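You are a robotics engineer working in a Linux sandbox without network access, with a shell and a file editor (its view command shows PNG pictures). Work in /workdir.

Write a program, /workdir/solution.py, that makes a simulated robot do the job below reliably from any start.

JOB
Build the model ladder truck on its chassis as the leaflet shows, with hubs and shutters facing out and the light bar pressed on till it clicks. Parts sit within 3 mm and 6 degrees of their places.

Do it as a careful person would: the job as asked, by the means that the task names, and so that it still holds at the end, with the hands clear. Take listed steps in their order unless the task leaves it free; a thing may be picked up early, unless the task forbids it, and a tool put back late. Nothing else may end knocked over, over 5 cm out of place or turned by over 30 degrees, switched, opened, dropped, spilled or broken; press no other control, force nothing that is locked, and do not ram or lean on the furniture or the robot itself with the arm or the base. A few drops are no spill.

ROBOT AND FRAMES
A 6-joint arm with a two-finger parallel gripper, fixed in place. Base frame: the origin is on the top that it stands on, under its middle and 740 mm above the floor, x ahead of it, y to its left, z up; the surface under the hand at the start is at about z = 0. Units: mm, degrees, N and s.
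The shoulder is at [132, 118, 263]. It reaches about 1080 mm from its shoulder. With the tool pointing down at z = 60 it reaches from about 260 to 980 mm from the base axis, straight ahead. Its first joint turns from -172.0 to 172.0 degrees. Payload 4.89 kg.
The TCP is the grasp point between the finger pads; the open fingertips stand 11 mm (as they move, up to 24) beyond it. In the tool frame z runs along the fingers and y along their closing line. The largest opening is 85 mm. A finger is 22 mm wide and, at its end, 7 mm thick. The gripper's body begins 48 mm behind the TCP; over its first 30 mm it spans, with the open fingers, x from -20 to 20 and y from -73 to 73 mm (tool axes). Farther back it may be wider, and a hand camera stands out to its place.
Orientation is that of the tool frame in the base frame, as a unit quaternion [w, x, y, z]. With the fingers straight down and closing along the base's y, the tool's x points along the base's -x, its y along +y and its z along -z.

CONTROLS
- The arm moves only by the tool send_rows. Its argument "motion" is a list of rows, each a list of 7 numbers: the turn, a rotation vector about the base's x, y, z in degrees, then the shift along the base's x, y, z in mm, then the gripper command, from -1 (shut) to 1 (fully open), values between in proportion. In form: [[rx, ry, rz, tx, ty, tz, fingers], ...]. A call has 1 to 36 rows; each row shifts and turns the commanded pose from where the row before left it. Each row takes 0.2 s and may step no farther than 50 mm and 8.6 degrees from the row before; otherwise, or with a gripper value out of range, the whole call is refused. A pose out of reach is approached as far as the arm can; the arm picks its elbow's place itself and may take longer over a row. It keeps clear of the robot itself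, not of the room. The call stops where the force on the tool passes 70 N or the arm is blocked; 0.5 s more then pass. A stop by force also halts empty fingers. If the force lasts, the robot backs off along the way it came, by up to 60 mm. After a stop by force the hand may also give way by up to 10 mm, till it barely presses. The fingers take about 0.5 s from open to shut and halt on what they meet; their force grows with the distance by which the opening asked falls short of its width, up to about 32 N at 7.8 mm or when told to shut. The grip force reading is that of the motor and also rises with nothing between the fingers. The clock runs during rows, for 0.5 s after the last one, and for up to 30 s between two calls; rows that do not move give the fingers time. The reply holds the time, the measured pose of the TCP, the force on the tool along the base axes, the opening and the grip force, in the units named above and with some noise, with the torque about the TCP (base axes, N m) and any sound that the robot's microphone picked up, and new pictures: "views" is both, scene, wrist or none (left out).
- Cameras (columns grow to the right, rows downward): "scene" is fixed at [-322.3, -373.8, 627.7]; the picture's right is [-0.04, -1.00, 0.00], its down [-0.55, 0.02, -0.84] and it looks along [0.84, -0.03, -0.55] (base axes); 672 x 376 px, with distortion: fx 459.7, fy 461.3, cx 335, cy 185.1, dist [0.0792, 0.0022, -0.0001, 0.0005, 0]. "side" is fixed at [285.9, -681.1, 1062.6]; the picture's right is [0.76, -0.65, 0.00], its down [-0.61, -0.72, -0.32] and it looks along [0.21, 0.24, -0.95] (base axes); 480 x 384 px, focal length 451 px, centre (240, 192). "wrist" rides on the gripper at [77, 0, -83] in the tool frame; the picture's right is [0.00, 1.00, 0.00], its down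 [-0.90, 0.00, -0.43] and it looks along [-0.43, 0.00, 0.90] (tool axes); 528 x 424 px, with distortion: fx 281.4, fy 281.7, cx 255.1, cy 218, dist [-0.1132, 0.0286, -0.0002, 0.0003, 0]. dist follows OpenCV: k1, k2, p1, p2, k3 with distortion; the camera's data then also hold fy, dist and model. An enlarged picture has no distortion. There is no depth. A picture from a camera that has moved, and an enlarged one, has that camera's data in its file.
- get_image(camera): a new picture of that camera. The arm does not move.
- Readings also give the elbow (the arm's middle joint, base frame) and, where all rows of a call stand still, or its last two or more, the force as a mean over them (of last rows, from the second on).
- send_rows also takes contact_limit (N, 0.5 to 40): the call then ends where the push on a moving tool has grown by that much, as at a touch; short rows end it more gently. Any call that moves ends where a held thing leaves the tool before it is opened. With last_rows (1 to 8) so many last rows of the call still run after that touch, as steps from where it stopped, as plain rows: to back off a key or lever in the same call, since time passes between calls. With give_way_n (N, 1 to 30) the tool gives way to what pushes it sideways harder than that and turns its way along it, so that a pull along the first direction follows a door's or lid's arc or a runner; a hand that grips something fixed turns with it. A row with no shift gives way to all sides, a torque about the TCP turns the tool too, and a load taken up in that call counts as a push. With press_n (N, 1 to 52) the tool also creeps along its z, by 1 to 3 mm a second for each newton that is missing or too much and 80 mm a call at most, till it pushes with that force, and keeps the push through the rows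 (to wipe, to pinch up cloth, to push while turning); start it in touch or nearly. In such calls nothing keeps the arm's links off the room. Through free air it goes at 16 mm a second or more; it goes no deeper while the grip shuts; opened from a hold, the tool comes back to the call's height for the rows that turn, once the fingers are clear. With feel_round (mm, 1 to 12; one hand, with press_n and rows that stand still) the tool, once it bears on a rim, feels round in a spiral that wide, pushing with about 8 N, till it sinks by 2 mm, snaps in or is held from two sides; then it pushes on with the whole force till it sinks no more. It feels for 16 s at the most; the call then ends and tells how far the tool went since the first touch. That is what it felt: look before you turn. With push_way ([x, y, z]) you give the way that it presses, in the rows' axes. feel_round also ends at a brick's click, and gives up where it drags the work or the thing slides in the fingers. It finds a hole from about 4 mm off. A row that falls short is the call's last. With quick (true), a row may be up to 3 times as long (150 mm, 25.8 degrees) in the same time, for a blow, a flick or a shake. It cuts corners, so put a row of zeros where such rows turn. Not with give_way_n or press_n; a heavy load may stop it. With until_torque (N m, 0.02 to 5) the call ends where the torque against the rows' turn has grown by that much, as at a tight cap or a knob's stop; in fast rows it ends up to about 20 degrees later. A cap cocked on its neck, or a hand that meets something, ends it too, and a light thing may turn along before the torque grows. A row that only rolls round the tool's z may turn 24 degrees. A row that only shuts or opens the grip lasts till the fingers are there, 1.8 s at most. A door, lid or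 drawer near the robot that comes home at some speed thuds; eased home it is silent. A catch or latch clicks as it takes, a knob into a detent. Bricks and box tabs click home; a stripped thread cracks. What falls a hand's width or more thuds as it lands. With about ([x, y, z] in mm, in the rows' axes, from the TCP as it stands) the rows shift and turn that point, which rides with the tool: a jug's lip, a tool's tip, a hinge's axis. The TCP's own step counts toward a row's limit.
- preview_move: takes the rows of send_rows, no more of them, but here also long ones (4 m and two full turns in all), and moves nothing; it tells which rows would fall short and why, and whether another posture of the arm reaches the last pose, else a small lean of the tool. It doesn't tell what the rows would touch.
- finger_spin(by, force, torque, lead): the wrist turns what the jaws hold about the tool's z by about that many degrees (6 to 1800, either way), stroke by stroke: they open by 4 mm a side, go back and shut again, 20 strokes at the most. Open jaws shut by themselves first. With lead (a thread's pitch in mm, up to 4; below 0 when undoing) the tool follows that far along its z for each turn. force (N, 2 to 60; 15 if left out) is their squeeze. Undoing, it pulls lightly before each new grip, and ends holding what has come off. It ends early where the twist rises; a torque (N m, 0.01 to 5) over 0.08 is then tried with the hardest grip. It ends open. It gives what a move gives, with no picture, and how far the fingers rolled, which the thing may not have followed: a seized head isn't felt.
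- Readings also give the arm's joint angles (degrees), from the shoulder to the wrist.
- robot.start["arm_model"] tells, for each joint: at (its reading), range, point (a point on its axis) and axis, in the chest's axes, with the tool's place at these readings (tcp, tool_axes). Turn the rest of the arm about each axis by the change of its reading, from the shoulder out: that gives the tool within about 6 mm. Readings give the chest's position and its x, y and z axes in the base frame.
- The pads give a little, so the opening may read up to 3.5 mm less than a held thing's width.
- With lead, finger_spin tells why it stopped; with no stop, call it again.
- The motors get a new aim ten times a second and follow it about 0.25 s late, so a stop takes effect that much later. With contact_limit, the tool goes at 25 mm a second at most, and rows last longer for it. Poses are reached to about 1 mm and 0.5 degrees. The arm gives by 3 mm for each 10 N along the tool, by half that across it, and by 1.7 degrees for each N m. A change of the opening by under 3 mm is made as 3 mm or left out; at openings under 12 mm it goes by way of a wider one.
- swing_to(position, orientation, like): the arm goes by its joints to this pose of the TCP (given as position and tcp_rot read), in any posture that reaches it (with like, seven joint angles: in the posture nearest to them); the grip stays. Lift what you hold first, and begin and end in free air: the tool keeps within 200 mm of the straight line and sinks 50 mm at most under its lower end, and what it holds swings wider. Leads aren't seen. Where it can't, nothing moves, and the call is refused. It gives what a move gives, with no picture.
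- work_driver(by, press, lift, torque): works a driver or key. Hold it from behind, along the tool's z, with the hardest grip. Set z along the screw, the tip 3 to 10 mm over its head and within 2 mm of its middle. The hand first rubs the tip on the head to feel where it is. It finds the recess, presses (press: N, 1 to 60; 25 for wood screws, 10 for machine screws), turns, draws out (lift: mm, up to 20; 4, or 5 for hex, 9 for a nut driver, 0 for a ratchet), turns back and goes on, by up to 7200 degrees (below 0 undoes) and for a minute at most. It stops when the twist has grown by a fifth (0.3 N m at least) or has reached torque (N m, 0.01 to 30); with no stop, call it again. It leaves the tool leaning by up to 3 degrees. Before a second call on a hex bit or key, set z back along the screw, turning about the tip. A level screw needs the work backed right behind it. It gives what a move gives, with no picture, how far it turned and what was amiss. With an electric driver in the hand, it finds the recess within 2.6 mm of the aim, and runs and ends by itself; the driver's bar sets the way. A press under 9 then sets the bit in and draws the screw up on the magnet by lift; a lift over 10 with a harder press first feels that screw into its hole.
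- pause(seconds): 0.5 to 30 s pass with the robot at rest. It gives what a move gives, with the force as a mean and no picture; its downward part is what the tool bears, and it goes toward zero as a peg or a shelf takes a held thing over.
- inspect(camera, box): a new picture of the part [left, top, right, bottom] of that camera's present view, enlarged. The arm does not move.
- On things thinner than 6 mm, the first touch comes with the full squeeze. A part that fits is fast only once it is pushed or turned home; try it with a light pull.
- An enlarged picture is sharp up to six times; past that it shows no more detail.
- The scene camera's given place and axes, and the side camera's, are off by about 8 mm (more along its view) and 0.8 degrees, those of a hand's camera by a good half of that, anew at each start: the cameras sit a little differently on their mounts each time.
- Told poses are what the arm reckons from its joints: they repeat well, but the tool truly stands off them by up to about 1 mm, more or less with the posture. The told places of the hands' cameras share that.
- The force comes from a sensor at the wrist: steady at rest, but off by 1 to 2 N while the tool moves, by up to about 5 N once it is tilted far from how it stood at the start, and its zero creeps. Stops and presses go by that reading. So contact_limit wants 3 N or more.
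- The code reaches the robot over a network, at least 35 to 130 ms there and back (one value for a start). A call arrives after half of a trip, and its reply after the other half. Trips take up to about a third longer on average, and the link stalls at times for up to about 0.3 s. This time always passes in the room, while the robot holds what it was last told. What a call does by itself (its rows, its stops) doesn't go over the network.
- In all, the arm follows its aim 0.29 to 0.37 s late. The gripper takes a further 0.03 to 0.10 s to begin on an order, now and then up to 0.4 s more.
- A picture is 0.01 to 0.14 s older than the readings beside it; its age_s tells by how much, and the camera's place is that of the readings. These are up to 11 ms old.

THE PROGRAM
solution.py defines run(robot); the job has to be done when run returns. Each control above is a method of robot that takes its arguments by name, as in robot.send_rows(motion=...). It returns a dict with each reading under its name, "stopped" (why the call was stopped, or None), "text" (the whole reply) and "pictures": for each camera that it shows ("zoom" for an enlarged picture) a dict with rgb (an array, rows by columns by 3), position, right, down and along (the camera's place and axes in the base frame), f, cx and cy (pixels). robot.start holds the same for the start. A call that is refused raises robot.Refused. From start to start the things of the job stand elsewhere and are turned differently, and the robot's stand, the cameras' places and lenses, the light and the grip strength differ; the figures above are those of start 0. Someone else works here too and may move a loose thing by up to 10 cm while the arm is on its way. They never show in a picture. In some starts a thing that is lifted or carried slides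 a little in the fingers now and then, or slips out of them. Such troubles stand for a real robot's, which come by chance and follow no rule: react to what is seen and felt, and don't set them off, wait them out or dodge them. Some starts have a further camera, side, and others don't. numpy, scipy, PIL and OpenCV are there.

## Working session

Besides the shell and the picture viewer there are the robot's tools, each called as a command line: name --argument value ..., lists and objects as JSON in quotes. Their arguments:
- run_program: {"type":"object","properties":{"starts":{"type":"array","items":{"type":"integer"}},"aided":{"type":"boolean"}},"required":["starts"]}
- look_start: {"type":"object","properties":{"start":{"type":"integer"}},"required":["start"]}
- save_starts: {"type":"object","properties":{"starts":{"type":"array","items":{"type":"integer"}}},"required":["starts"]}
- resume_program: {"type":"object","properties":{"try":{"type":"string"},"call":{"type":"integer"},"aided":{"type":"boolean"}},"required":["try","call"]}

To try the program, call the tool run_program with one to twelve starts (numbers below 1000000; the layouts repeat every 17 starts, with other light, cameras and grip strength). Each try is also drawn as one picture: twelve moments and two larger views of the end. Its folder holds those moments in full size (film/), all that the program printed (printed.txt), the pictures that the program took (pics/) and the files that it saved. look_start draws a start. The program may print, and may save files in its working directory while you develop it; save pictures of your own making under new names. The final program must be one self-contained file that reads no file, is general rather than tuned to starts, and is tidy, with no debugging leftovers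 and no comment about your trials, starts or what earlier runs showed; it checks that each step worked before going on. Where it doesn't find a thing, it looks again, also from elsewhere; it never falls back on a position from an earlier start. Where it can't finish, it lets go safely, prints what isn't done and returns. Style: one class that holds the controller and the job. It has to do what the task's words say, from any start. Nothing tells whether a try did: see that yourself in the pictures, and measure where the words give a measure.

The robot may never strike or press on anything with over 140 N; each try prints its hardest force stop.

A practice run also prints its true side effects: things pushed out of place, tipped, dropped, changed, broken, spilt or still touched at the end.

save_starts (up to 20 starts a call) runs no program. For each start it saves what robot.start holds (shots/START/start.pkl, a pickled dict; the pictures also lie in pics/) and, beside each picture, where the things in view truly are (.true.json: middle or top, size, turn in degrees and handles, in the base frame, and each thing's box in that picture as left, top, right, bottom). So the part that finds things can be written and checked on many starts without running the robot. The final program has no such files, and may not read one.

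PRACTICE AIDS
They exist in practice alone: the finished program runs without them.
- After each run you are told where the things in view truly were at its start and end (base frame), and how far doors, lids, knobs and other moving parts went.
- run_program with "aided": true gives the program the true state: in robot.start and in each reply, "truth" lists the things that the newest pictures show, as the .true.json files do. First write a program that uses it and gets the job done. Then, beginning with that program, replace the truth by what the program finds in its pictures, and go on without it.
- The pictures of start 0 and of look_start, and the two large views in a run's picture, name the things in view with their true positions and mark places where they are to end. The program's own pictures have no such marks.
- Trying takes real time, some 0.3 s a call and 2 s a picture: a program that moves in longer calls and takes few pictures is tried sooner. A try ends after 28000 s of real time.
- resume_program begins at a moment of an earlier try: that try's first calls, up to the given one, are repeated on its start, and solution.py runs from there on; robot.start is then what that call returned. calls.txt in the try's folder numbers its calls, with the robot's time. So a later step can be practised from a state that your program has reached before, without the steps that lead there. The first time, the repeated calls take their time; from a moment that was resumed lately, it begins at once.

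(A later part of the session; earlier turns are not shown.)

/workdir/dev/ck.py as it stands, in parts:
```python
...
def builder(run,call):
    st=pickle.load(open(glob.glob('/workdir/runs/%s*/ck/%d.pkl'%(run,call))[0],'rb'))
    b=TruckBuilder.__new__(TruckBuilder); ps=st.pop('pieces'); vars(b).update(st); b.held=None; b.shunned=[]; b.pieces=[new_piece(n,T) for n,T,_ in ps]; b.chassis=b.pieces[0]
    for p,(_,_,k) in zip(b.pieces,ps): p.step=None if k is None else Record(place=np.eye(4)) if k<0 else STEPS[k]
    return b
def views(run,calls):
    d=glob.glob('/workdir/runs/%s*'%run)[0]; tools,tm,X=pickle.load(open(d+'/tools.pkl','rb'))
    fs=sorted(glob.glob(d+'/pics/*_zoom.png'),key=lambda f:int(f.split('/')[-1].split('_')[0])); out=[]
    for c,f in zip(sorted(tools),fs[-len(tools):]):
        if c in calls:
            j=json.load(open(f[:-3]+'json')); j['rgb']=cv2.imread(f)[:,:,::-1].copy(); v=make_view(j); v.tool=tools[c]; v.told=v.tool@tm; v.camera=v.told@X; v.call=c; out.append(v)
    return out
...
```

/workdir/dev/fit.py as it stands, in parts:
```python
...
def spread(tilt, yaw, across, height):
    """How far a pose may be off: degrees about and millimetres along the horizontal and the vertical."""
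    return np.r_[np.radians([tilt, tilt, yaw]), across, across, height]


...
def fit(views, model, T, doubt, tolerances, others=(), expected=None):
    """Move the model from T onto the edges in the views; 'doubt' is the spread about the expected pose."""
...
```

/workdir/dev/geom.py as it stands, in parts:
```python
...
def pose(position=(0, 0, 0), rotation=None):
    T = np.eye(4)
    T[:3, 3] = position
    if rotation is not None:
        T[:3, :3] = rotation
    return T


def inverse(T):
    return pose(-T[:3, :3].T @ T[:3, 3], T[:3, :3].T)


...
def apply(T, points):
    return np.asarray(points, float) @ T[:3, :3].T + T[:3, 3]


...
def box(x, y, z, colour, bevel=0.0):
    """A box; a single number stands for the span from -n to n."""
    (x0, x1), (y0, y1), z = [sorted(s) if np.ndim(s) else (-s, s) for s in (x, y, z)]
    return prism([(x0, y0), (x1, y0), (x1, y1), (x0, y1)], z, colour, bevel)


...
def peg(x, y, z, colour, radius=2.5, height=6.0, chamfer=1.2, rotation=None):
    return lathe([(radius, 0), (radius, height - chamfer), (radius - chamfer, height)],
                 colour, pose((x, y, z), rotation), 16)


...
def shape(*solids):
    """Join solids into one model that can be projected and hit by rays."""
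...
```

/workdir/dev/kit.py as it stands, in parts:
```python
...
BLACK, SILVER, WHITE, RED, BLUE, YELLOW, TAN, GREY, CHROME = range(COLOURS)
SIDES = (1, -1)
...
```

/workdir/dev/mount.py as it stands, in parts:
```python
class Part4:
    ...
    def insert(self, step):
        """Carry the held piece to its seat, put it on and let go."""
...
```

```bash
cd /workdir; cat dev/geom.py dev/debug.py dev/ck.py dev/build.py dev/sub.py dev/show.py; ls runs | tail -20
```

```text
import itertools
from types import SimpleNamespace as Record

import cv2
import numpy as np
from scipy import ndimage
from scipy.spatial.transform import Rotation


# ---------------------------------------------------------------- poses

def turn(axis, degrees):
    """Rotation matrix about 'x', 'y', 'z' or about a vector."""
    if isinstance(axis, str):
        axis = np.eye(3)["xyz".index(axis)]
    return cv2.Rodrigues(unit(axis) * np.radians(degrees))[0]


def unit(v):
    v = np.asarray(v, float)
    return v / np.maximum(np.linalg.norm(v, axis=-1, keepdims=True), 1e-12)


def pose(position=(0, 0, 0), rotation=None):
    T = np.eye(4)
    T[:3, 3] = position
    if rotation is not None:
        T[:3, :3] = rotation
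    return T


def inverse(T):
    return pose(-T[:3, :3].T @ T[:3, 3], T[:3, :3].T)


def squared(T):
    """T with the rounding errors taken out of its rotation."""
    u, _, v = np.linalg.svd(T[:3, :3])
    return pose(T[:3, 3], u @ v)


def apply(T, points):
    return np.asarray(points, float) @ T[:3, :3].T + T[:3, 3]


def shifted(T, offset):
    return pose(T[:3, 3] + offset, T[:3, :3])


def rotation_vector(R):
    return Rotation.from_matrix(R).as_rotvec()


def turn_between(a, b):
    """The shortest rotation vector that takes one unit vector to another."""
    axis = np.cross(a, b)
    return unit(axis) * np.arctan2(np.linalg.norm(axis), a @ b)


def directions(count):
    """Unit vectors spread evenly over the sphere."""
    z, angle = 1 - (2 * np.arange(count) + 1) / count, np.arange(count) * np.pi * (3 - 5 ** 0.5)
    return np.c_[np.sqrt(1 - z * z) * np.cos(angle), np.sqrt(1 - z * z) * np.sin(angle), z]


def nudged(T, step):
    """T turned about its own origin by step[:3] (radians) and shifted by step[3:]."""
    return pose(T[:3, 3] + step[3:], cv2.Rodrigues(np.array(step[:3], float))[0] @ T[:3, :3])


def difference(A, B):
    """The step that nudges B onto A."""
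    return np.r_[rotation_vector(A[:3, :3] @ B[:3, :3].T), A[:3, 3] - B[:3, 3]]


def apart(A, B):
    """Distance (mm) and angle (degrees) between two poses."""
    step = difference(A, B)
    return np.linalg.norm(step[3:]), np.degrees(np.linalg.norm(step[:3]))


def exceeds(A, B, distance, angle):
    return bool(np.any(np.greater(apart(A, B), (distance, angle))))


def heading(v):
    return np.degrees(np.arctan2(v[1], v[0]))


def wrapped(degrees):
    return (degrees + 180.0) % 360.0 - 180.0


# ---------------------------------------------------------------- shapes

def solid(rings, colour, bevel=0.0, place=None):
    """A convex solid through stacked counter-clockwise polygons, with rounded edges."""
    rings = np.asarray(rings, float)
    if place is not None:
        rings = apply(place, rings)
    levels, n = rings.shape[:2]
    normals = [-unit(np.cross(rings[0, 1] - rings[0, 0], rings[0, 2] - rings[0, 1]))]
    normals.append(-normals[0])
    offsets = [normals[0] @ rings[0, 0], normals[1] @ rings[-1, 0]]
    edges = []
    for k, i in itertools.product(range(levels), range(n)):
        j = (i + 1) % n
        face = 2 + k * n + i
        edges.append((rings[k, i], rings[k, j], face - n if k else 0, face if k < levels - 1 else 1))
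        if k < levels - 1:
            normals.append(unit(np.cross(rings[k, j] - rings[k, i], rings[k + 1, i] - rings[k, i])))
            offsets.append(normals[-1] @ rings[k, i])
            edges.append((rings[k, j], rings[k + 1, j], face, 2 + k * n + j))
    return Record(normals=np.array(normals), offsets=np.array(offsets), edges=edges,
                  corners=rings.reshape(-1, 3), colour=colour, bevel=bevel)


def prism(outline, z, colour, bevel=0.0, place=None):
    return solid([[(x, y, h) for x, y in outline] for h in sorted(z)], colour, bevel, place)


def box(x, y, z, colour, bevel=0.0):
    """A box; a single number stands for the span from -n to n."""
    (x0, x1), (y0, y1), z = [sorted(s) if np.ndim(s) else (-s, s) for s in (x, y, z)]
    return prism([(x0, y0), (x1, y0), (x1, y1), (x0, y1)], z, colour, bevel)


def lathe(profile, colour, place=None, sides=20):
    """A turned solid from (radius, height) pairs."""
    a = (np.arange(sides) + 0.5) * 2 * np.pi / sides
    return solid([np.c_[r * np.cos(a), r * np.sin(a), np.full(sides, h)] for r, h in profile],
                 colour, 0.0, place)


def peg(x, y, z, colour, radius=2.5, height=6.0, chamfer=1.2, rotation=None):
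    return lathe([(radius, 0), (radius, height - chamfer), (radius - chamfer, height)],
                 colour, pose((x, y, z), rotation), 16)


def placed(body, T):
    """A solid carried to another frame."""
    normals = body.normals @ T[:3, :3].T
    return Record(normals=normals, offsets=body.offsets + normals @ T[:3, 3], corners=apply(T, body.corners),
                  edges=[(apply(T, a), apply(T, b), left, right) for a, b, left, right in body.edges],
                  colour=body.colour, bevel=body.bevel)


def shape(*solids):
    """Join solids into one model that can be projected and hit by rays."""
    first = np.cumsum([0] + [len(s.offsets) for s in solids])
    edges = [(a, b, fa + k, fb + k, s.bevel) for s, k in zip(solids, first) for a, b, fa, fb in s.edges]
    start, end, left, right, bevel = (np.array(column) for column in zip(*edges))
    normals = np.vstack([s.normals for s in solids])
    corners = np.vstack([s.corners for s in solids])
    low, high = corners.min(0), corners.max(0)
    return Record(solids=solids, first=first, normals=normals, corners=corners,
                  offsets=np.concatenate([s.offsets for s in solids]),
                  colour=np.repeat([s.colour for s in solids], np.diff(first)),
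                  start=start, end=end, left=left, right=right, bevel=bevel,
                  sharp=np.sum(normals[left] * normals[right], 1) < 0.88,
                  low=low, high=high, middle=(low + high) / 2, radius=np.linalg.norm(high - low) / 2,
                  centres=np.array([(s.corners.min(0) + s.corners.max(0)) / 2 for s in solids]),
                  radii=np.array([np.linalg.norm(np.ptp(s.corners, axis=0)) / 2 for s in solids]))


def wireframe(model, spacing=2.0):
    """Points along all the edges of a model."""
    counts = 2 + (np.linalg.norm(model.end - model.start, axis=1) / spacing).astype(int)
    return np.vstack([np.linspace(a, b, n) for a, b, n in zip(model.start, model.end, counts)])


def cast(model, T, origin, rays):
    """Distance to the first hit (inf for none) and its face, for unit rays from one origin."""
    origin = (origin - T[:3, 3]) @ T[:3, :3]
    rays = rays @ T[:3, :3]
    distance, face = np.full(len(rays), np.inf), np.full(len(rays), -1)
    towards = model.centres - origin
    near = np.sum(towards ** 2, 1) - (rays @ towards.T) ** 2 < model.radii ** 2
    for k in np.flatnonzero(near.any(0)):
        body, index = model.solids[k], np.flatnonzero(near[:, k])
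        slope = rays[index] @ body.normals.T
        slope[np.abs(slope) < 1e-9] = 1e-9
        t = (body.offsets - body.normals @ origin) / slope
        entries = np.where(slope < 0, t, -np.inf)
        which = entries.argmax(1)
        entry = entries[np.arange(len(index)), which]
        hit = (entry < np.where(slope > 0, t, np.inf).min(1)) & (entry > 0) & (entry < distance[index])
        distance[index[hit]] = entry[hit]
        face[index[hit]] = which[hit] + model.first[k]
    return distance, face


def cast_all(bodies, origin, rays):
    """Distance to the first of several (model, pose) bodies along each ray."""
    distance = np.full(len(rays), np.inf)
    for model, T in bodies:
        towards = apply(T, model.middle) - origin
        near = towards @ towards - (rays @ towards) ** 2 < model.radius ** 2
        if near.any():
            distance[near] = np.minimum(distance[near], cast(model, T, origin, rays[near])[0])
    return distance


# ---------------------------------------------------------------- pictures

def make_view(picture):
    """An undistorted picture with its camera; integer coordinates are pixel centres."""
    rgb, f = picture["rgb"], picture["f"]
    centre = np.array([picture["cx"], picture["cy"]]) - 0.5
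    if "dist" in picture:
        lens = np.array([[f, 0, centre[0]], [0, picture.get("fy", f), centre[1]], [0, 0, 1]])
        ideal = np.array([[f, 0, centre[0]], [0, f, centre[1]], [0, 0, 1]])
        maps = cv2.initUndistortRectifyMap(lens, np.array(picture["dist"], float), None, ideal,
                                           rgb.shape[1::-1], cv2.CV_32FC1)
        rgb = cv2.remap(rgb, *maps, cv2.INTER_CUBIC, borderMode=cv2.BORDER_REPLICATE)
    camera = squared(pose(picture["position"], np.array([picture["right"], picture["down"], picture["along"]]).T))
    tone = cv2.GaussianBlur(np.sqrt(rgb.astype(np.float32) + 8) * 16, (0, 0), 0.8)
    return Record(rgb=rgb, tone=tone, f=f, centre=centre, size=np.array(rgb.shape[1::-1]),
                  told=camera, camera=camera, blockers=[])


def project(view, points):
    """Pixels and depths of points."""
    q = (np.asarray(points, float) - view.camera[:3, 3]) @ view.camera[:3, :3]
    return view.centre + view.f * q[..., :2] / np.maximum(q[..., 2:], 1e-6), q[..., 2]


def sight(view, pixels):
    """Unit rays through pixels."""
    q = (np.asarray(pixels, float) - view.centre) / view.f
    return unit(np.concatenate([q, np.ones_like(q[..., :1])], -1)) @ view.camera[:3, :3].T


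def inside(view, pixels, margin=0):
    return np.all((pixels >= margin) & (pixels <= view.size - 1 - margin), -1)


def sample(image, pixels):
    flat = np.asarray(pixels, np.float32).reshape(-1, 2)
    padded = np.resize(flat, (-(-len(flat) // 1024), 1024, 2))
    values = cv2.remap(image, padded, None, cv2.INTER_LINEAR, borderMode=cv2.BORDER_REPLICATE)
    return values.reshape(-1, *image.shape[2:])[:len(flat)].reshape(*np.shape(pixels)[:-1], *image.shape[2:])


# ---------------------------------------------------------------- fitting models to edges

def edge_points(model, origin, edge, share):
    """Where rounded edges show from the origin, in the model's frame."""
    along = model.end[edge] - model.start[edge]
    points = model.start[edge] + share[:, None] * along
    a, b = model.normals[model.left[edge]], model.normals[model.right[edge]]
    ray = unit(points - origin)
    crease = (np.sum(a * ray, 1) < 0) & (np.sum(b * ray, 1) < 0)
    outward = unit(np.cross(along, ray))
    outward *= np.sign(np.sum(outward * (a + b), 1))[:, None]
    outward[crease] = unit(a + b)[crease]
    axis = (a + b) / (1 + np.sum(a * b, 1))[:, None]
    return points + model.bevel[edge, None] * (outward - axis), unit(along), crease


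def visible_edges(view, model, T, spacing, others=()):
    """Points spread over the edges that the view shows of the model at T."""
    eye = view.camera[:3, 3]
    origin = (eye - T[:3, 3]) @ T[:3, :3]
    facing = model.normals @ origin > model.offsets
    a, b = facing[model.left], facing[model.right]
    edges = np.flatnonzero((a != b) | (a & model.sharp))
    ends = project(view, apply(T, np.stack([model.start[edges], model.end[edges]])))[0]
    run = np.r_[0, np.cumsum(np.minimum(np.linalg.norm(ends[1] - ends[0], axis=1), 4000))]
    stations = np.arange(spacing / 2, run[-1], spacing)
    slot = np.searchsorted(run, stations) - 1
    edge, share = edges[slot], (stations - run[slot]) / np.diff(run)[slot]
    local, along, crease = edge_points(model, origin, edge, share)
    points = apply(T, local)
    pixels, depth = project(view, points)
    keep = np.flatnonzero(inside(view, pixels, 4) & (depth > 20))
    points, pixels, depth = points[keep], pixels[keep], depth[keep]
    tangent = unit(project(view, points + along[keep] @ T[:3, :3].T * 0.1)[0] - pixels)
    normal = np.c_[-tangent[:, 1], tangent[:, 0]]
    reach = np.linalg.norm(points - eye, axis=1)
    bevel = model.bevel[edge[keep]]
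    aside = normal * ((0.12 + 0.45 * bevel) * view.f / depth)[:, None]
    distance, face = cast(model, T, eye, sight(view, np.vstack([pixels - aside, pixels + aside])))
    distance, face = distance.reshape(2, -1), face.reshape(2, -1)
    own = (face == model.left[edge[keep]]) | (face == model.right[edge[keep]])
    covered = (distance < reach - 1.5 - 2 * bevel) & ~own
    level = np.sum(model.normals[face[0]] * model.normals[face[1]], 1) > 0.88
    step = np.abs(np.minimum(distance[0], 1e6) - np.minimum(distance[1], 1e6)) > 2.0
    colour = np.where(face >= 0, model.colour[face], -1)
    shows = ~covered.any(0) & (face >= 0).any(0) & (~level | step | (colour[0] != colour[1]))
    shows &= own.any(0) | (np.abs(distance - reach) < 1.0).any(0)
    for offset in (-3, 3):
        rays = sight(view, pixels + offset * normal)
        shows &= cast_all(list(view.blockers) + list(others), eye, rays) > reach - 1.0
    keep = keep[shows]
    return Record(local=local[keep], normal=normal[shows], colour=colour[:, shows].T, face=face[:, shows].T,
                  edge=edge[keep], share=share[keep], crease=crease[keep])


def edge_profiles(view, pixels, normal, reach):
    """Colour and contrast across edges, at steps of one pixel out to either side."""
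    steps = np.arange(-reach - 2, reach + 3)
    tangent = np.c_[normal[:, 1], -normal[:, 0]]
    line = pixels[:, None] + steps[:, None] * normal[:, None]
    tone = sum(sample(view.tone, line + k * tangent[:, None]) for k in (-1.5, 0, 1.5)) / 3
    across = np.linalg.norm(tone[:, 2:] - tone[:, :-2], axis=2) / 2
    return tone, across


def find_edges(view, pixels, normal, reach, count=4):
    """The clearest edges along each normal: their offsets (pixels) and weights."""
    _, contrast = edge_profiles(view, pixels, normal, reach)
    before, middle, after = contrast[:, :-2], contrast[:, 1:-1], contrast[:, 2:]
    peaks = np.where((middle >= before) & (middle > after) & (middle > 1.5), middle, 0)
    best = np.argsort(-peaks, 1)[:, :count]
    before, middle, after, height = (np.take_along_axis(c, best, 1) for c in (before, middle, after, peaks))
    offset = best - reach + 0.5 * (after - before) / np.maximum(2 * middle - before - after, 1e-6) * (height > 0)
    return offset, height ** 2 / (height ** 2 + 6.0 ** 2) * (height / np.maximum(height[:, :1], 1e-6)) ** 0.5


def match_edges(view, model, T, reach, spacing, others=()):
    """Pair the model's visible edges with candidates in the picture."""
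    match = visible_edges(view, model, T, spacing, others)
    match.view = view
    if len(match.local):
        pixels = project(view, apply(T, match.local))[0]
        offset, match.weight = find_edges(view, pixels, match.normal, reach)
        match.found = np.sum(pixels * match.normal, 1)[:, None] + offset
    return match


def edge_errors(match, points, tolerance):
    """Error (pixels), weight and the error's gradient for each matched point."""
    view = match.view
    pixels, depth = project(view, points)
    error = match.found - np.sum(pixels * match.normal, 1)[:, None]
    weight = match.weight * np.exp(-0.5 * (error / tolerance) ** 2)
    total = weight.sum(1)
    error = np.sum(weight * error, 1) / np.maximum(total, 1e-12)
    lateral = np.sum((pixels - view.centre) * match.normal, 1)
    gradient = np.c_[view.f * match.normal, -lateral] / depth[:, None] @ view.camera[:3, :3].T
    return error, total / (total + 0.15), gradient
from grasp import *
import os, time, pickle, traceback
np.set_printoptions(precision=2, suppress=True, linewidth=200)
DEBUG = Record(pictures=0, calls=0, tools={})
def log(*a):
    with open('log.txt', 'a') as f: print(DEBUG.calls, *[np.round(x, 2) if isinstance(x, (float, np.floating)) else x for x in a], file=f)
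def off(A, B):
    """A in B's frame"""
    d = difference(inverse(B) @ A, np.eye(4)); return np.r_[d[3:], np.degrees(d[:3])]
def rated(r): return 'r%.2f s%.2f c%.2f n%d' % (r.rating, r.support, r.colour, r.count) + (' lead %.0f' % r.lead if hasattr(r, 'lead') else '')
def snap(tag, views, model, T, others=()):
    os.makedirs('fits', exist_ok=True); ims = []
    for v in views:
        im = v.rgb[:, :, ::-1].copy()
        for u in project(v, apply(T, visible_edges(v, model, T, 4, others).local))[0]:
            x, y = np.round(u).astype(int); im[y, x] = (255, 0, 255)
        ims.append(im)
    h = max(i.shape[0] for i in ims)
    DEBUG.pictures += 1
    cv2.imwrite('fits/%04d_%s.jpg' % (DEBUG.calls, tag.replace(' ', '_')), np.hstack([np.pad(i, ((0, h - i.shape[0]), (0, 0), (0, 0))) for i in ims]), [1, 88])
class Spy:
    def __init__(s, robot): s.r = robot; s.start = robot.start; s.Refused = robot.Refused
    def __getattr__(s, n):
        def call(**k):
            r = getattr(s.r, n)(**k); DEBUG.calls += 1
            if r.get('stopped') and 'as much as was asked' not in r['stopped']: log('   stopped:', r['stopped'])
            for l in r['text'].split('\n'):
                if n not in ('inspect', 'preview_move') and not l.startswith(('t:', 'position', 'tcp_rot', 'ft_', 'wrist_t', 'opening', 'grasp_f', 'joint', 'elbow', 'chest', 'stopped', 'mean force', 'stops so far')): log('   >>', l[:200])
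            return r
        return call
def checkpoint(b, step):
    st = dict(target=b.target, tool=b.tool, grip=b.grip, told_mount=b.told_mount, mount_error=b.mount_error, mat=b.mat, refused=b.refused, room=b.room,
              pieces=[(p.name, p.pose, -1 if p is b.chassis else None if not p.step else [s is p.step for s in STEPS].index(True)) for p in b.pieces], lens=b.lens)
    os.makedirs('ck', exist_ok=True); pickle.dump(st, open('ck/%d.pkl' % DEBUG.calls, 'wb')); log('=====', step.name)
def dump(tag, b, views, *more):
    if DEBUG.calls < 100: return
    vs = [Record(rgb=v.rgb, f=v.f, centre=v.centre, size=v.size, camera=v.camera, told=v.told, blockers=v.blockers) for v in views]
    pickle.dump(dict(views=vs, mat=b.mat, room=b.room, more=more, pieces=[(p.name, p.pose, bool(p.step), p.fallen) for p in b.pieces]), open('%s_%d.pkl' % (tag, DEBUG.calls), 'wb'))
def dev_run(robot):
    import traceback
    if RESUME:
        st = pickle.loads(RESUME[1]); DEBUG.calls = RESUME[0]
        b = TruckBuilder.__new__(TruckBuilder); b.robot = Spy(robot); b.note(robot.start if 'tcp_rot' in robot.start else b.robot.r.pause(seconds=0.5))
        ps = st.pop('pieces'); vars(b).update(st); b.held = None; b.shunned = []; b.heard = ''; b.pieces = [new_piece(n, T) for n, T, _ in ps]; b.chassis = b.pieces[0]
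        for p, (_, _, k) in zip(b.pieces, ps): p.step = None if k is None else Record(place=np.eye(4)) if k < 0 else STEPS[k]
    else: b = TruckBuilder(robot)
    t = time.time()
    try: b.work()
    except Exception: log('CRASH', traceback.format_exc()[-900:])
    log('END real %.0f s' % (time.time() - t))
RESUME = None
"""offline helpers: builder from a checkpoint, views of a run"""
import sys,pickle,time,glob,json; sys.path.insert(0,'/workdir')
from solution import *
def builder(run,call):
    st=pickle.load(open(glob.glob('/workdir/runs/%s*/ck/%d.pkl'%(run,call))[0],'rb'))
    b=TruckBuilder.__new__(TruckBuilder); ps=st.pop('pieces'); vars(b).update(st); b.held=None; b.shunned=[]; b.pieces=[new_piece(n,T) for n,T,_ in ps]; b.chassis=b.pieces[0]
    for p,(_,_,k) in zip(b.pieces,ps): p.step=None if k is None else Record(place=np.eye(4)) if k<0 else STEPS[k]
    return b
def views(run,calls):
    d=glob.glob('/workdir/runs/%s*'%run)[0]; tools,tm,X=pickle.load(open(d+'/tools.pkl','rb'))
    fs=sorted(glob.glob(d+'/pics/*_zoom.png'),key=lambda f:int(f.split('/')[-1].split('_')[0])); out=[]
    for c,f in zip(sorted(tools),fs[-len(tools):]):
        if c in calls:
            j=json.load(open(f[:-3]+'json')); j['rgb']=cv2.imread(f)[:,:,::-1].copy(); v=make_view(j); v.tool=tools[c]; v.told=v.tool@tm; v.camera=v.told@X; v.call=c; out.append(v)
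    return out
def draw(view,model,T,others=(),spacing=4):
    im=view.rgb[:,:,::-1].copy()
    for u in project(view,apply(T,visible_edges(view,model,T,spacing,others).local))[0]:
        x,y=np.round(u).astype(int); im[y,x]=(255,0,255)
    return im
"""build.py [final] [module...] -> solution.py"""
import sys,re
args=sys.argv[1:]; final=args[:1]==['final']; args=args[final:]
mods=args or 'geom kit arm fit detect grasp motion search handle mount job'.split()+([] if final else ['debug'])
out=[]
for k,f in enumerate(mods):
    s=open('/workdir/dev/'+f+'.py').read()
    if k: s=re.sub(r'\Afrom \w+ import \*\n+','',s)
    cont=s.startswith('class Part')
    if cont: s=s.split('\n',1)[1]
    if final: s=''.join(l for l in s.splitlines(True) if '# DEV' not in l)
    out.append(('' if not k else '\n' if cont else '\n\n')+s.strip('\n')+'\n')
import os,glob
if os.environ.get('CK'):
    r,c=os.environ['CK'].split(':'); out.append('RESUME = (%s, %r)\n'%(c,open(glob.glob('/workdir/runs/%s*/ck/%s.pkl'%(r,c))[0],'rb').read()))
open('/workdir/solution.py','w').write(''.join(out))
compile(''.join(out),'solution.py','exec')
def sub(f, a, b, n=1):
    s=open('/workdir/dev/'+f).read(); assert s.count(a)>=1, (f,a); open('/workdir/dev/'+f,'w').write(s.replace(a,b) if n==0 else s.replace(a,b,n))
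def cut(f, a, b, new):
    s=open('/workdir/dev/'+f).read(); i=s.index(a); j=len(s) if b is None else s.index(b,i); open('/workdir/dev/'+f,'w').write(s[:i]+new+s[j:])
"""show.py height cols files... -> /tmp/m.png"""
import cv2,numpy as np,sys
h=int(sys.argv[1]); w=int(sys.argv[2]); ims=[cv2.imread(f) for f in sys.argv[3:]]
ims=[cv2.resize(i,None,fx=h/i.shape[0],fy=h/i.shape[0],interpolation=cv2.INTER_AREA if h<i.shape[0] else cv2.INTER_CUBIC) for i in ims]
rows=[np.hstack(ims[k:k+w]) for k in range(0,len(ims),w)]; W=max(r.shape[1] for r in rows)
cv2.imwrite('/tmp/m.png',np.vstack([np.pad(r,((0,0),(0,W-r.shape[1]),(0,0))) for r in rows]))
010_start3
010_start4
010_start5
010_start6
010_start7
010_start8
010_start9
011_start1
012_start1
013_start1
014_start1
015_start1
016_start1
017_start1
018_start1
019_start0
020_start0
021_start0
022_start2
022_start3
```

```bash
cd /workdir; for s in 2 3; do echo "--- $s"; awk '/===== light bar/{p=1} p' runs/022_start$s/log.txt | cut -c1-170 | grep -v "^[0-9]* *truck\|hold r" | head -75; done
```

```text
--- 2
1228 ===== light bar
1234 examine light bar r0.74 s0.77 c0.96 n418 lead inf [-0.72  0.72 -0.78 -0.25  1.74  0.09]
1234 plan w48+14 tip [0. 0. 5.] dir [ 0.  0. -1.] lean 0 cost 1.94  
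1238 pick light bar r0.79 s0.81 c0.98 n288 [ 0.08 -0.19  0.05  0.01 -0.05 -0.11]
1243   shut 47.9 of 48.0 at [-0.09  0.11 -0.52 -0.15  0.49  0.23] [ 0.2 -0.1 -0.1]
1255   at gate [-0.46  0.6  -0.33  0.06  0.26  0.13] [-0.7 -0.2  0.4]
1256   touch, short 1.12 [-0.6 -0.1  1.1] [-0.1   0.39 -1.12 -0.43 -0.03 -0.38]
1257   press 12 0.82 [-3.2  2.1 12.1] 47.9 False
1258    >> heard: snap
1258   press 24 -0.28 [-6.   5.3 22.5] 47.9 False
1259   ease -0.18 [-2.5  2.6 10.4]
1260   ease 0.02 [-1.1  0.9  3.7]
1261   ease 0.12 [-0.4 -0.1  1. ]
1261   pushed, short 0.12 [-0.4 -0.1  1. ] [ 0.1  -0.25 -0.12 -0.33 -0.08 -0.38]
1267 check light bar r0.74 s0.77 c0.96 n304 lead inf [-0.77  0.05  0.27 -0.13 -0.74  0.24]
1273 examine light bar r0.75 s0.79 c0.96 n458 lead inf [-0.   -0.27  0.21 -0.21 -0.45  0.1 ]
1281   press 12 -0.34 [-2.6  2.7 13. ] 0.0 False
1282   ease -0.14 [-0.5  0.5  3.8]
1283   ease -0.14 [-0.6  0.6  3.8]
1284   ease -0.04 [-0.1  0.1  1. ]
1284   pushed home -0.04 [-0.1  0.1  1. ]
1289 check light bar r0.74 s0.78 c0.96 n307 lead inf [-0.81 -0.09  0.33 -0.19 -0.95  0.26]
1289 ===== upper ladder
1295 examine upper ladder r0.58 s0.72 c0.81 n864 lead 61 [ 0.2  -0.47  0.38 -3.47  0.4   0.06]
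1295 plan w20+14 tip [-0.    0.    9.39] dir [ 0.  0. -1.] lean 0 cost 2.31  
1299 pick upper ladder r0.65 s0.75 c0.87 n502 [ 0.39 -0.69  0.02  0.05  0.01 -0.01]
1304   shut 20.4 of 20.1 at [-0.08 -0.13  0.31  0.05  0.36  0.24] [-0.2 -0.1  0.6]
1316   at gate [ 0.07 -0.47 -0.42  0.07  0.06 -0.15] [-0.2  0.1  0.4]
1317   touch, short 0.11 [ 0.2 -0.7  0.9] [-0.3  -0.25 -0.12  0.02 -0.05  0.36]
1318   pushed, short 0.11 [ 0.4 -0.2  1.3] [-0.59 -0.25 -0.12  0.02 -0.05  0.36]
1324 check upper ladder r0.59 s0.73 c0.81 n749 lead 22 [ 0.85 -0.21 -0.5  -0.23 -0.13 -0.35]
1324 ===== end
1336 final wheel r0.44 s0.66 c0.66 n94 [-0.34 -0.11 -0.19  0.34 -0.03 -0.06]
1336 final wheel r0.39 s0.61 c0.63 n95 [-0.07  0.09 -0.12  0.3   0.02 -0.12]
1336 final wheel r0.51 s0.61 c0.83 n85 [ 0.12 -0.27 -0.22  0.17  0.05 -0.35]
1336 final wheel r0.35 s0.49 c0.72 n140 [-0.34  0.56 -0.86  0.2  -0.01 -0.22]
1336 final bumper r0.64 s0.74 c0.86 n109 [ 0.19  0.27 -0.12  0.03  0.11  0.05]
1336 final cab floor r0.20 s0.58 c0.35 n125 [ 0.23 -0.07  0.08  0.01 -0.41 -0.16]
1336 final bell r0.64 s0.74 c0.86 n105 [ 0.15 -0.07 -0.2   0.16 -0.24 -0.1 ]
1336 final cab shell r0.63 s0.74 c0.85 n850 [ 0.83 -0.    0.45  0.05 -0.18  0.39]
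1336 final cab roof r0.54 s0.67 c0.81 n216 [ 0.44  0.27 -0.28  0.94 -0.21  0.21]
1336 final pump house r0.56 s0.81 c0.70 n540 [ 0.19  0.75 -0.36  0.1  -0.04 -0.09]
1336 final tank r0.00 s0.14 c0.00 n1 [ 0.01 -0.69  0.45  0.03  0.2   0.39]
1336 final locker r0.50 s0.70 c0.72 n475 [ 1.41 -1.13  1.13  0.7   1.33  0.75]
1336 final locker r0.51 s0.74 c0.69 n361 [ 0.37  1.86 -1.86 -0.31 -1.32 -1.19]
1336 final deck r0.62 s0.79 c0.79 n339 [ 0.59  0.76  0.13  0.59 -0.17 -0.2 ]
1336 final ladder rest r0.68 s0.68 c0.99 n179 [-0.01  0.33 -0.31  0.26 -0.18 -0.35]
1336 final pivot r0.67 s0.72 c0.93 n222 [-0.81 -0.24  0.24  0.33  0.09  0.11]
1336 final lower ladder r0.70 s0.78 c0.89 n678 [ 0.28  0.68  0.3   0.21 -0.16  0.3 ]
1336 final light bar r0.71 s0.76 c0.93 n233 [-0.82 -0.02  0.56  0.14 -0.13  0.53]
1336 final upper ladder r0.65 s0.77 c0.85 n856 [ 0.3  -0.32 -0.28  0.05 -0.11 -0.26]
1342 check wheel r0.40 s0.51 c0.78 n222 lead 7 [-0.19  0.31 -0.62  0.37  0.15  0.05]
1348 check cab floor r0.26 s0.65 c0.40 n155 lead 8 [ 0.15  0.07 -0.05  0.06 -0.54  0.05]
1354 check locker r0.49 s0.68 c0.72 n707 lead 314 [ 0.19  0.19  0.19  0.18 -0.08 -0.04]
1354 FAILED Traceback (most recent call last):
  File "solution.py", line 2147, in work
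    action()
    ~~~~~~^^
  File "solution.py", line 2132, in build
    raise RuntimeError(f"the {piece.name} is out of place under other parts")
RuntimeError: the cab floor is out of place under other parts

1356 END real 1947 s
--- 3
1105 ===== light bar
1111 examine light bar r0.74 s0.79 c0.94 n377 lead inf [ 0.32  0.44  0.05  0.14 -2.08  0.12]
1111 plan w48+14 tip [0. 0. 5.] dir [ 0.  0. -1.] lean 0 cost 1.97  
1115 pick light bar r0.79 s0.81 c0.97 n286 [-0.45 -0.47 -0.03  0.01 -0.03  0.04]
1120   shut 48.0 of 48.0 at [-0.07 -0.14  0.27  0.18  0.07  0.01] [-1.   0.7 -0.4]
1133   at gate [ 0.08 -0.27  0.21  0.15  0.26 -0.28] [-1.6  0.6 -0.2]
1134   touch, short 6.29 [-0.9  0.6  0.6] [ 0.59 -0.39 -6.29  0.15  0.26 -0.28]
1135   press 12 5.99 [-2.7  2.8 11.8] 48.0 False
1136   press 24 5.89 [-3.9  3.9 22.8] 48.0 False
1137    >> heard: snap
1137   press 34 -3.61 [-2.   3.2 15.3] 48.0 False
1138   ease -3.41 [-1.1  0.8  6.7]
1139   ease -3.21 [-0.3  0.8  2.6]
1139   pushed, short -3.21 [-0.3  0.8  2.6] [ 0.3  -0.05  3.21  0.17  0.63 -0.28]
1146 check light bar r0.75 s0.77 c0.97 n302 lead inf [-1.89 -0.04  0.2  -0.32  0.75  0.16]
1152 examine light bar r0.78 s0.81 c0.96 n460 lead inf [ 0.28 -0.26  0.15 -0.1  -0.32  0.16]
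1160   press 12 0.04 [-1.7  1.2 11.3] 0.0 False
1161   press 24 -0.16 [-3.5  3.5 23.1] 0.0 False
1162   ease 0.14 [-1.4  1.3  9.8]
1163   ease 0.24 [-0.8  0.1  4.8]
1164   ease 0.34 [-0.7  0.3  2.6]
1164   pushed home 0.34 [-0.7  0.3  2.6]
1169 check light bar r0.77 s0.80 c0.97 n303 lead inf [-1.83 -0.07  0.29 -0.21 -0.37  0.18]
1169 ===== upper ladder
1175 examine upper ladder r0.61 s0.77 c0.80 n835 lead 66 [-0.22  0.39 -0.31  1.73 -0.43  0.02]
1175 plan w20+14 tip [-0.    0.    9.39] dir [ 0.  0. -1.] lean 0 cost 2.31  
1179 pick upper ladder r0.67 s0.75 c0.89 n499 [ 0.68  0.13  0.11 -0.13 -0.01  0.03]
1184   shut 20.5 of 20.1 at [-0.15 -0.16 -0.99 -0.25 -0.08 -0.14] [-1.3  1.6  2.1]
1196   at gate [-0.02  1.06  0.07 -0.06 -0.21 -0.06] [-1.1  1.1  0.2]
1197   touch, short 7.94 [-0.8  0.7  0.9] [ 0.04  0.79 -7.94 -0.16 -0.17 -0.06]
1198   pushed, short 7.95 [-0.7  0.8  1.3] [-0.32  0.85 -7.94 -0.16 -0.17 -0.06]
1202   at gate [-0.38 -0.49  0.29  0.03  0.23 -0.08] [-1.   1.  -0.4]
1203   touch, short 7.71 [-0.6  1.1  0.6] [-0.54 -0.51 -7.72  0.06 -0.03 -0.08]
1204   pushed, short 7.71 [-0.9  1.   0.8] [-0.19 -0.29 -7.71  0.06 -0.03 -0.08]
1208   at gate [0.04 0.22 0.02 0.22 0.11 0.31] [-1.   0.9  0.2]
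1209   touch, short 7.48 [-1.1  1.   0.8] [-0.44  0.48 -7.47  0.07  0.05  0.31]
1210   pushed, short 7.48 [-1.1  0.8  1.3] [-0.58  0.47 -7.47  0.07  0.05  0.31]
1214   at gate [-0.14  0.47  0.34  0.08  0.08 -0.18] [-1.4  0.6 -0.4]
1215   touch, short 7.47 [-1.   0.6  0.7] [-0.25  0.55 -7.46  0.19  0.04 -0.18]
1216   pushed, short 7.47 [-1.2  0.5  1.2] [-0.39  0.55 -7.46  0.19  0.04 -0.18]
1220   at gate [ 0.23 -0.42 -0.19 -0.17 -0.17  0.22] [-1.1  0.6 -0.3]
1221   touch, short 7.48 [-0.8  0.6  1. ] [ 0.04 -0.4  -7.49 -0.23 -0.02  0.22]
1222   pushed, short 7.38 [-0.8  0.4  1.5] [-0.11 -0.27 -7.38 -0.23 -0.02  0.22]
1225   at gate [ 0.47  0.29  0.14  0.28 -0.02 -0.29] [-0.7  1.  -0.2]
1226   touch, short 7.66 [-0.8  0.6  1.4] [ 0.65  0.26 -7.66  0.28 -0.02 -0.29]
1227   pushed, short 7.66 [-0.8  0.7  1.4] [ 0.44  0.18 -7.66  0.28 -0.02 -0.29]
1231   at gate [ 0.19 -0.29  0.47 -0.05 -0.18  0.16] [-1.3  1.   0.1]
1232   touch, short 7.62 [-1.1  0.6  0.9] [ 0.15 -0.1  -7.63 -0.05 -0.18  0.16]
1233   pushed, short 7.62 [-0.8  0.8  1.2] [ 0.01 -0.11 -7.63 -0.05 -0.18  0.16]
1237   at gate [ 0.21  0.17  0.2   0.04  0.19 -0.25] [-0.8  0.9  0. ]
1238   touch, short 7.91 [-0.7  1.   0.6] [-0.06  0.45 -7.9   0.04  0.19 -0.25]
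1239   pushed, short 7.91 [-0.6  1.   0.7] [-0.2   0.45 -7.9   0.04  0.19 -0.25]
1243   at gate [-0.   -0.52 -0.25 -0.15 -0.47 -0.07] [-1.3  0.7  0. ]
1244   touch, short 8.04 [-1.1  0.9  1.6] [-0.05 -0.15 -8.05 -0.17 -0.22  0.04]
1245   pushed, short 7.84 [-0.9  0.8  1.5] [-0.42  0.18 -7.84  0.12 -0.09 -0.06]
1248   at gate [-0.19 -0.35 -0.44 -0.02 -0.16  0.08] [-0.8  0.5  0. ]
1249   touch, short 7.93 [-0.7  0.6  1.1] [-0.18 -0.07 -7.93  0.02 -0.05 -0.02]
1250   pushed, short 7.83 [-0.5  0.8  1.4] [-0.31 -0.22 -7.84  0.02 -0.05 -0.02]
1251 TROUBLE the upper ladder does not go on
1261 put down upper ladder 0 0.19 [-1.2  0.5  1.1]
1269 examine upper ladder r0.59 s0.75 c0.79 n841 lead 63 [-0.63 -0.17 -0.19  0.64  0.04  0.11]
1269 plan w20+14 tip [9.   0.   9.39] dir [ 0.  0. -1.] lean 0 cost 2.82  
1273 pick upper ladder r0.68 s0.75 c0.90 n512 [ 0.54  0.12  0.17 -0.14 -0.02  0.01]
1278   shut 20.5 of 20.1 at [-0.25  0.02 -0.63 -0.17  0.15 -0.28] [-1.   1.1  0.6]
1290   at gate [-0.04  0.86  0.04  0.01  0.01  0.09] [-1.2  1.   0.2]
1291   touch, short -0.03 [-1.1  1.   1.2] [-0.4   0.39  0.03 -0.06  0.16  0.09]
1292   pushed, short -0.13 [-1.   1.   1.7] [-0.47  0.31  0.13 -0.06  0.16  0.09]
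1298 check upper ladder r0.61 s0.74 c0.82 n750 lead 28 [ 0.54  0.2  -0.52 -0.25 -0.17 -0.06]
1298 ===== end
1310 final wheel r0.47 s0.61 c0.78 n91 [ 0.04  0.19 -0.12  0.37 -0.04  0.08]
1310 final wheel r0.51 s0.63 c0.82 n91 [ 0.13  0.16 -0.09  0.47  0.01  0.11]
1310 final wheel r0.52 s0.70 c0.74 n97 [-0.27 -0.34 -0.37  0.41 -0.04 -0.07]
1310 final wheel r0.51 s0.70 c0.73 n93 [-0.45 -0.71 -0.45  0.39 -0.07  0.15]
1310 final bumper r0.63 s0.71 c0.88 n82 [ 0.33 -0.22  0.08  0.12  0.36 -0.03]
1310 final cab floor r0.26 s0.69 c0.37 n144 [-0.    0.19  0.04 -0.05 -0.1   0.89]
```

```bash
cd /workdir; ls runs/022_start3 | head -30; ls runs/022_start3/fits | grep -n "bar\|upper"; tail -3 runs/022_start3/calls.txt; cat runs/022_start3/printed.txt | head; ls runs/022_start3/pics | tail -4; grep -n "cab roof\|cab shell" runs/022_start3/log.txt | cut -c1-150
```

```text
calls.txt
ck
film
film.png
fits
log.txt
pics
printed.txt
solution.py
stock_678.pkl
stock_722.pkl
stock_766.pkl
stock_810.pkl
stock_854.pkl
tools.pkl
136:1111_examine_light_bar.jpg
137:1115_pick_light_bar.jpg
138:1122_hold_light_bar.jpg
139:1126_hold_light_bar.jpg
140:1131_hold_light_bar.jpg
141:1146_check_light_bar.jpg
142:1152_examine_light_bar.jpg
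143:1169_check_light_bar.jpg
144:1175_examine_upper_ladder.jpg
145:1179_pick_upper_ladder.jpg
146:1186_hold_upper_ladder.jpg
147:1189_hold_upper_ladder.jpg
148:1194_hold_upper_ladder.jpg
149:1200_hold_upper_ladder.jpg
150:1206_hold_upper_ladder.jpg
151:1212_hold_upper_ladder.jpg
152:1218_hold_upper_ladder.jpg
153:1224_hold_upper_ladder.jpg
154:1229_hold_upper_ladder.jpg
155:1235_hold_upper_ladder.jpg
156:1241_hold_upper_ladder.jpg
157:1247_hold_upper_ladder.jpg
158:1256_hold_upper_ladder.jpg
159:1269_examine_upper_ladder.jpg
160:1273_pick_upper_ladder.jpg
161:1280_hold_upper_ladder.jpg
162:1283_hold_upper_ladder.jpg
163:1288_hold_upper_ladder.jpg
164:1298_check_upper_ladder.jpg
1316 1645.7 s inspect
1317 1647.7 s send_rows
1318 1649.0 s send_rows
At the wheel: the truck is not where it was.
At the locker: the fingers did not get the locker.
At the locker: the fingers did not get the locker.
At the locker: the fingers did not get the locker.
At the locker: the fingers did not get the locker.
At the locker: the fingers did not get the locker.
At the upper ladder: the upper ladder does not go on.
Stopped: the cab floor is out of place under other parts.
Not mounted: cab floor.
991_zoom.json
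991_zoom.png
998_zoom.json
998_zoom.png
141:449 ===== cab shell
142:455 examine cab shell r0.78 s0.79 c0.99 n1217 lead 246 [ 0.1  -0.12 -0.46 -0.    0.11 -0.08]
144:459 pick cab shell r0.78 s0.82 c0.95 n765 [ 0.3  -0.06  0.22  0.03 -0.15  0.04]
155:484 check cab shell r0.75 s0.80 c0.94 n1490 lead 149 [-0.23  0.01  0.13  0.38  0.17  0.1 ]
156:484 ===== cab roof
157:490 examine cab roof r0.66 s0.68 c0.96 n355 lead 37 [ 0.16  0.49  0.36 -0.05  1.38  0.2 ]
158:493 examine cab roof r0.59 s0.62 c0.96 n570 lead 43 [ 0.18  0.05  0.15  1.5   0.83 -0.14]
160:498 pick cab roof r0.70 s0.72 c0.97 n214 [-0.48 -0.43  0.24 -0.01 -0.23  0.18]
171:523 check cab roof r0.64 s0.68 c0.95 n396 lead 27 [ 0.37  0.28 -0.11  2.01 -1.15  0.02]
462:1310 final cab shell r0.72 s0.81 c0.90 n646 [0.39 0.35 0.32 0.33 0.15 0.86]
463:1310 final cab roof r0.63 s0.77 c0.82 n192 [ 0.16 -0.32 -0.79 -0.57 -0.15  0.88]
```

```bash
cd /workdir; python dev/show.py 424 1 runs/022_start3/fits/1169_check_light_bar.jpg runs/022_start3/fits/0523_check_cab_roof.jpg; sed -n 1,3p runs/022_start3/calls.txt
```

```text
1 0.2 s preview_move
2 2.1 s send_rows
3 2.2 s inspect
```

View /tmp/m.png

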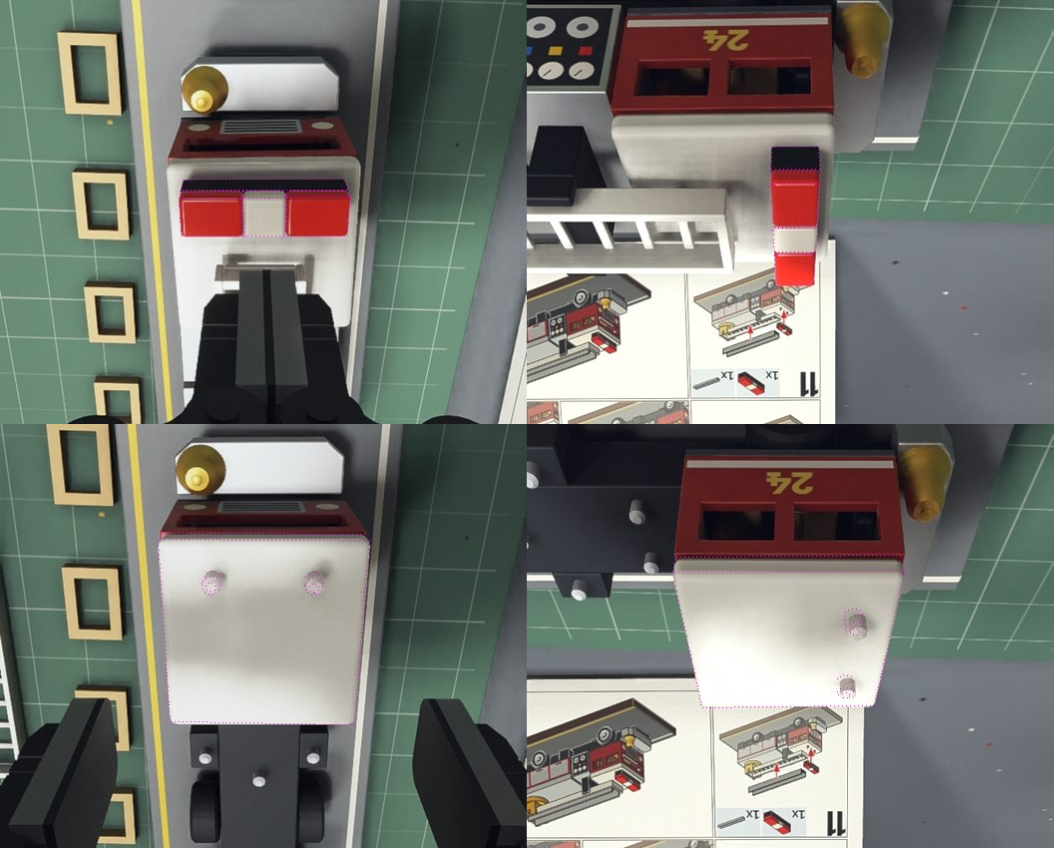

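```bash
cd /workdir; grep -n "cab roof" runs/022_start2/log.txt | cut -c1-60; cat > /tmp/t.py <<'E'
import sys; sys.path.insert(0,'/workdir/dev')
from ck import *
for run,c0,c1,ck in [('022_start3',484,494,484),('022_start3',515,524,523)]+[('022_start2',a,b,c) for a,b,c in eval(sys.argv[1])]:
    b=builder(run,ck); vs=views(run,range(c0,c1))
    roof=[p for p in b.pieces if p.name=='cab roof'][0]
    slab=shape(box(30,29,(4.3,11.3),WHITE,2.0)); 
    T=fit(vs,slab,roof.pose,spread(0.3,1,1,0.5),(1.5,0.8,0.5,0.3)).pose
    out=[]
    for k in SIDES:
        pg=shape(peg(0,0,0,WHITE)); P=T@pose((-18,14*k,11.3))
        r=fit(vs,pg,P,spread(0.01,0.01,1.5,0.3),(1.5,1,0.6,0.4,0.3)); out.append((apply(inverse(T),r.pose[:3,3]).round(2),round(r.support,2),r.count))
    print(run,len(vs),out)
E
python /tmp/t.py "[]"
```

```text
143:385 ===== cab roof
144:391 examine cab roof r0.64 s0.67 c0.95 n357 lead 33 [ 0.
145:394 examine cab roof r0.56 s0.60 c0.93 n572 lead 43 [ 0.
147:398 pick cab roof r0.67 s0.68 c0.98 n212 [-0.48 -0.17  0
160:423 check cab roof r0.56 s0.59 c0.94 n393 lead 36 [ 0.36
427:1336 final cab roof r0.54 s0.67 c0.81 n216 [ 0.44  0.27 
022_start3 4 [(array([-19.09,  14.3 ,  11.41]), np.float64(0.51), 49), (array([-19.18, -13.96,  11.43]), np.float64(0.53), 52)]
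022_start3 2 [(array([-18.85,  14.28,  11.39]), np.float64(0.58), 33), (array([-18.9 , -13.87,  11.41]), np.float64(0.58), 40)]
```

```bash
cd /workdir; grep -n "^118[0-9]\|^119[0-9]\|^120[0-6]\|^128[0-9]" runs/022_start3/log.txt | grep "hold\|truck\|slid" | cut -c1-150; python dev/show.py 424 2 runs/022_start3/fits/1179_pick_upper_ladder.jpg runs/022_start3/fits/1186_hold_upper_ladder.jpg runs/022_start3/fits/1194_hold_upper_ladder.jpg runs/022_start3/fits/1288_hold_upper_ladder.jpg
```

```text
383:1186   hold r0.63 s0.73 c0.86 n456 [ 0.1  -0.08 -0.16] [0.3  0.04 0.28] 20.5
384:1189   hold r0.68 s0.74 c0.92 n457 [-0.02 -0.08  0.05] [-0.02  0.08 -0.04] 20.5
385:1189   truck s0.78 n626 [-0.44 -0.16 -0.1  -0.01 -0.01 -0.01]
386:1194   hold r0.64 s0.70 c0.91 n457 [ 0.14 -0.03 -0.06] [ 0.26 -0.11  0.03] 20.5
387:1194   truck s0.76 n1308 [ 0.15  0.04 -0.06 -0.01 -0.02  0.06]
391:1200   hold r0.66 s0.72 c0.92 n456 [-0.01 -0.03  0.01] [ 0.28 -0.02  0.03] 20.5
392:1200   truck s0.75 n669 [ 0.36  0.24  0.3   0.   -0.   -0.01]
396:1206   hold r0.66 s0.72 c0.92 n453 [-0.01 -0.08 -0.07] [ 0.19  0.13 -0.06] 20.5
397:1206   truck s0.76 n675 [-0.17  0.28  0.19 -0.02 -0.01  0.03]
443:1280   hold r0.66 s0.74 c0.89 n461 [ 0.07 -0.03 -0.16] [0.23 0.11 0.44] 20.5
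444:1283   hold r0.66 s0.72 c0.91 n455 [-0.15 -0.09  0.01] [ 0.    0.13 -0.08] 20.5
445:1283   truck s0.80 n642 [ 0.04 -0.1   0.06 -0.01  0.01 -0.04]
446:1288   hold r0.63 s0.70 c0.90 n455 [ 0.22 -0.04 -0.19] [ 0.21  0.08 -0.06] 20.5
447:1288   truck s0.78 n1330 [ 0.09 -0.01  0.12  0.02 -0.03  0.  ]
```

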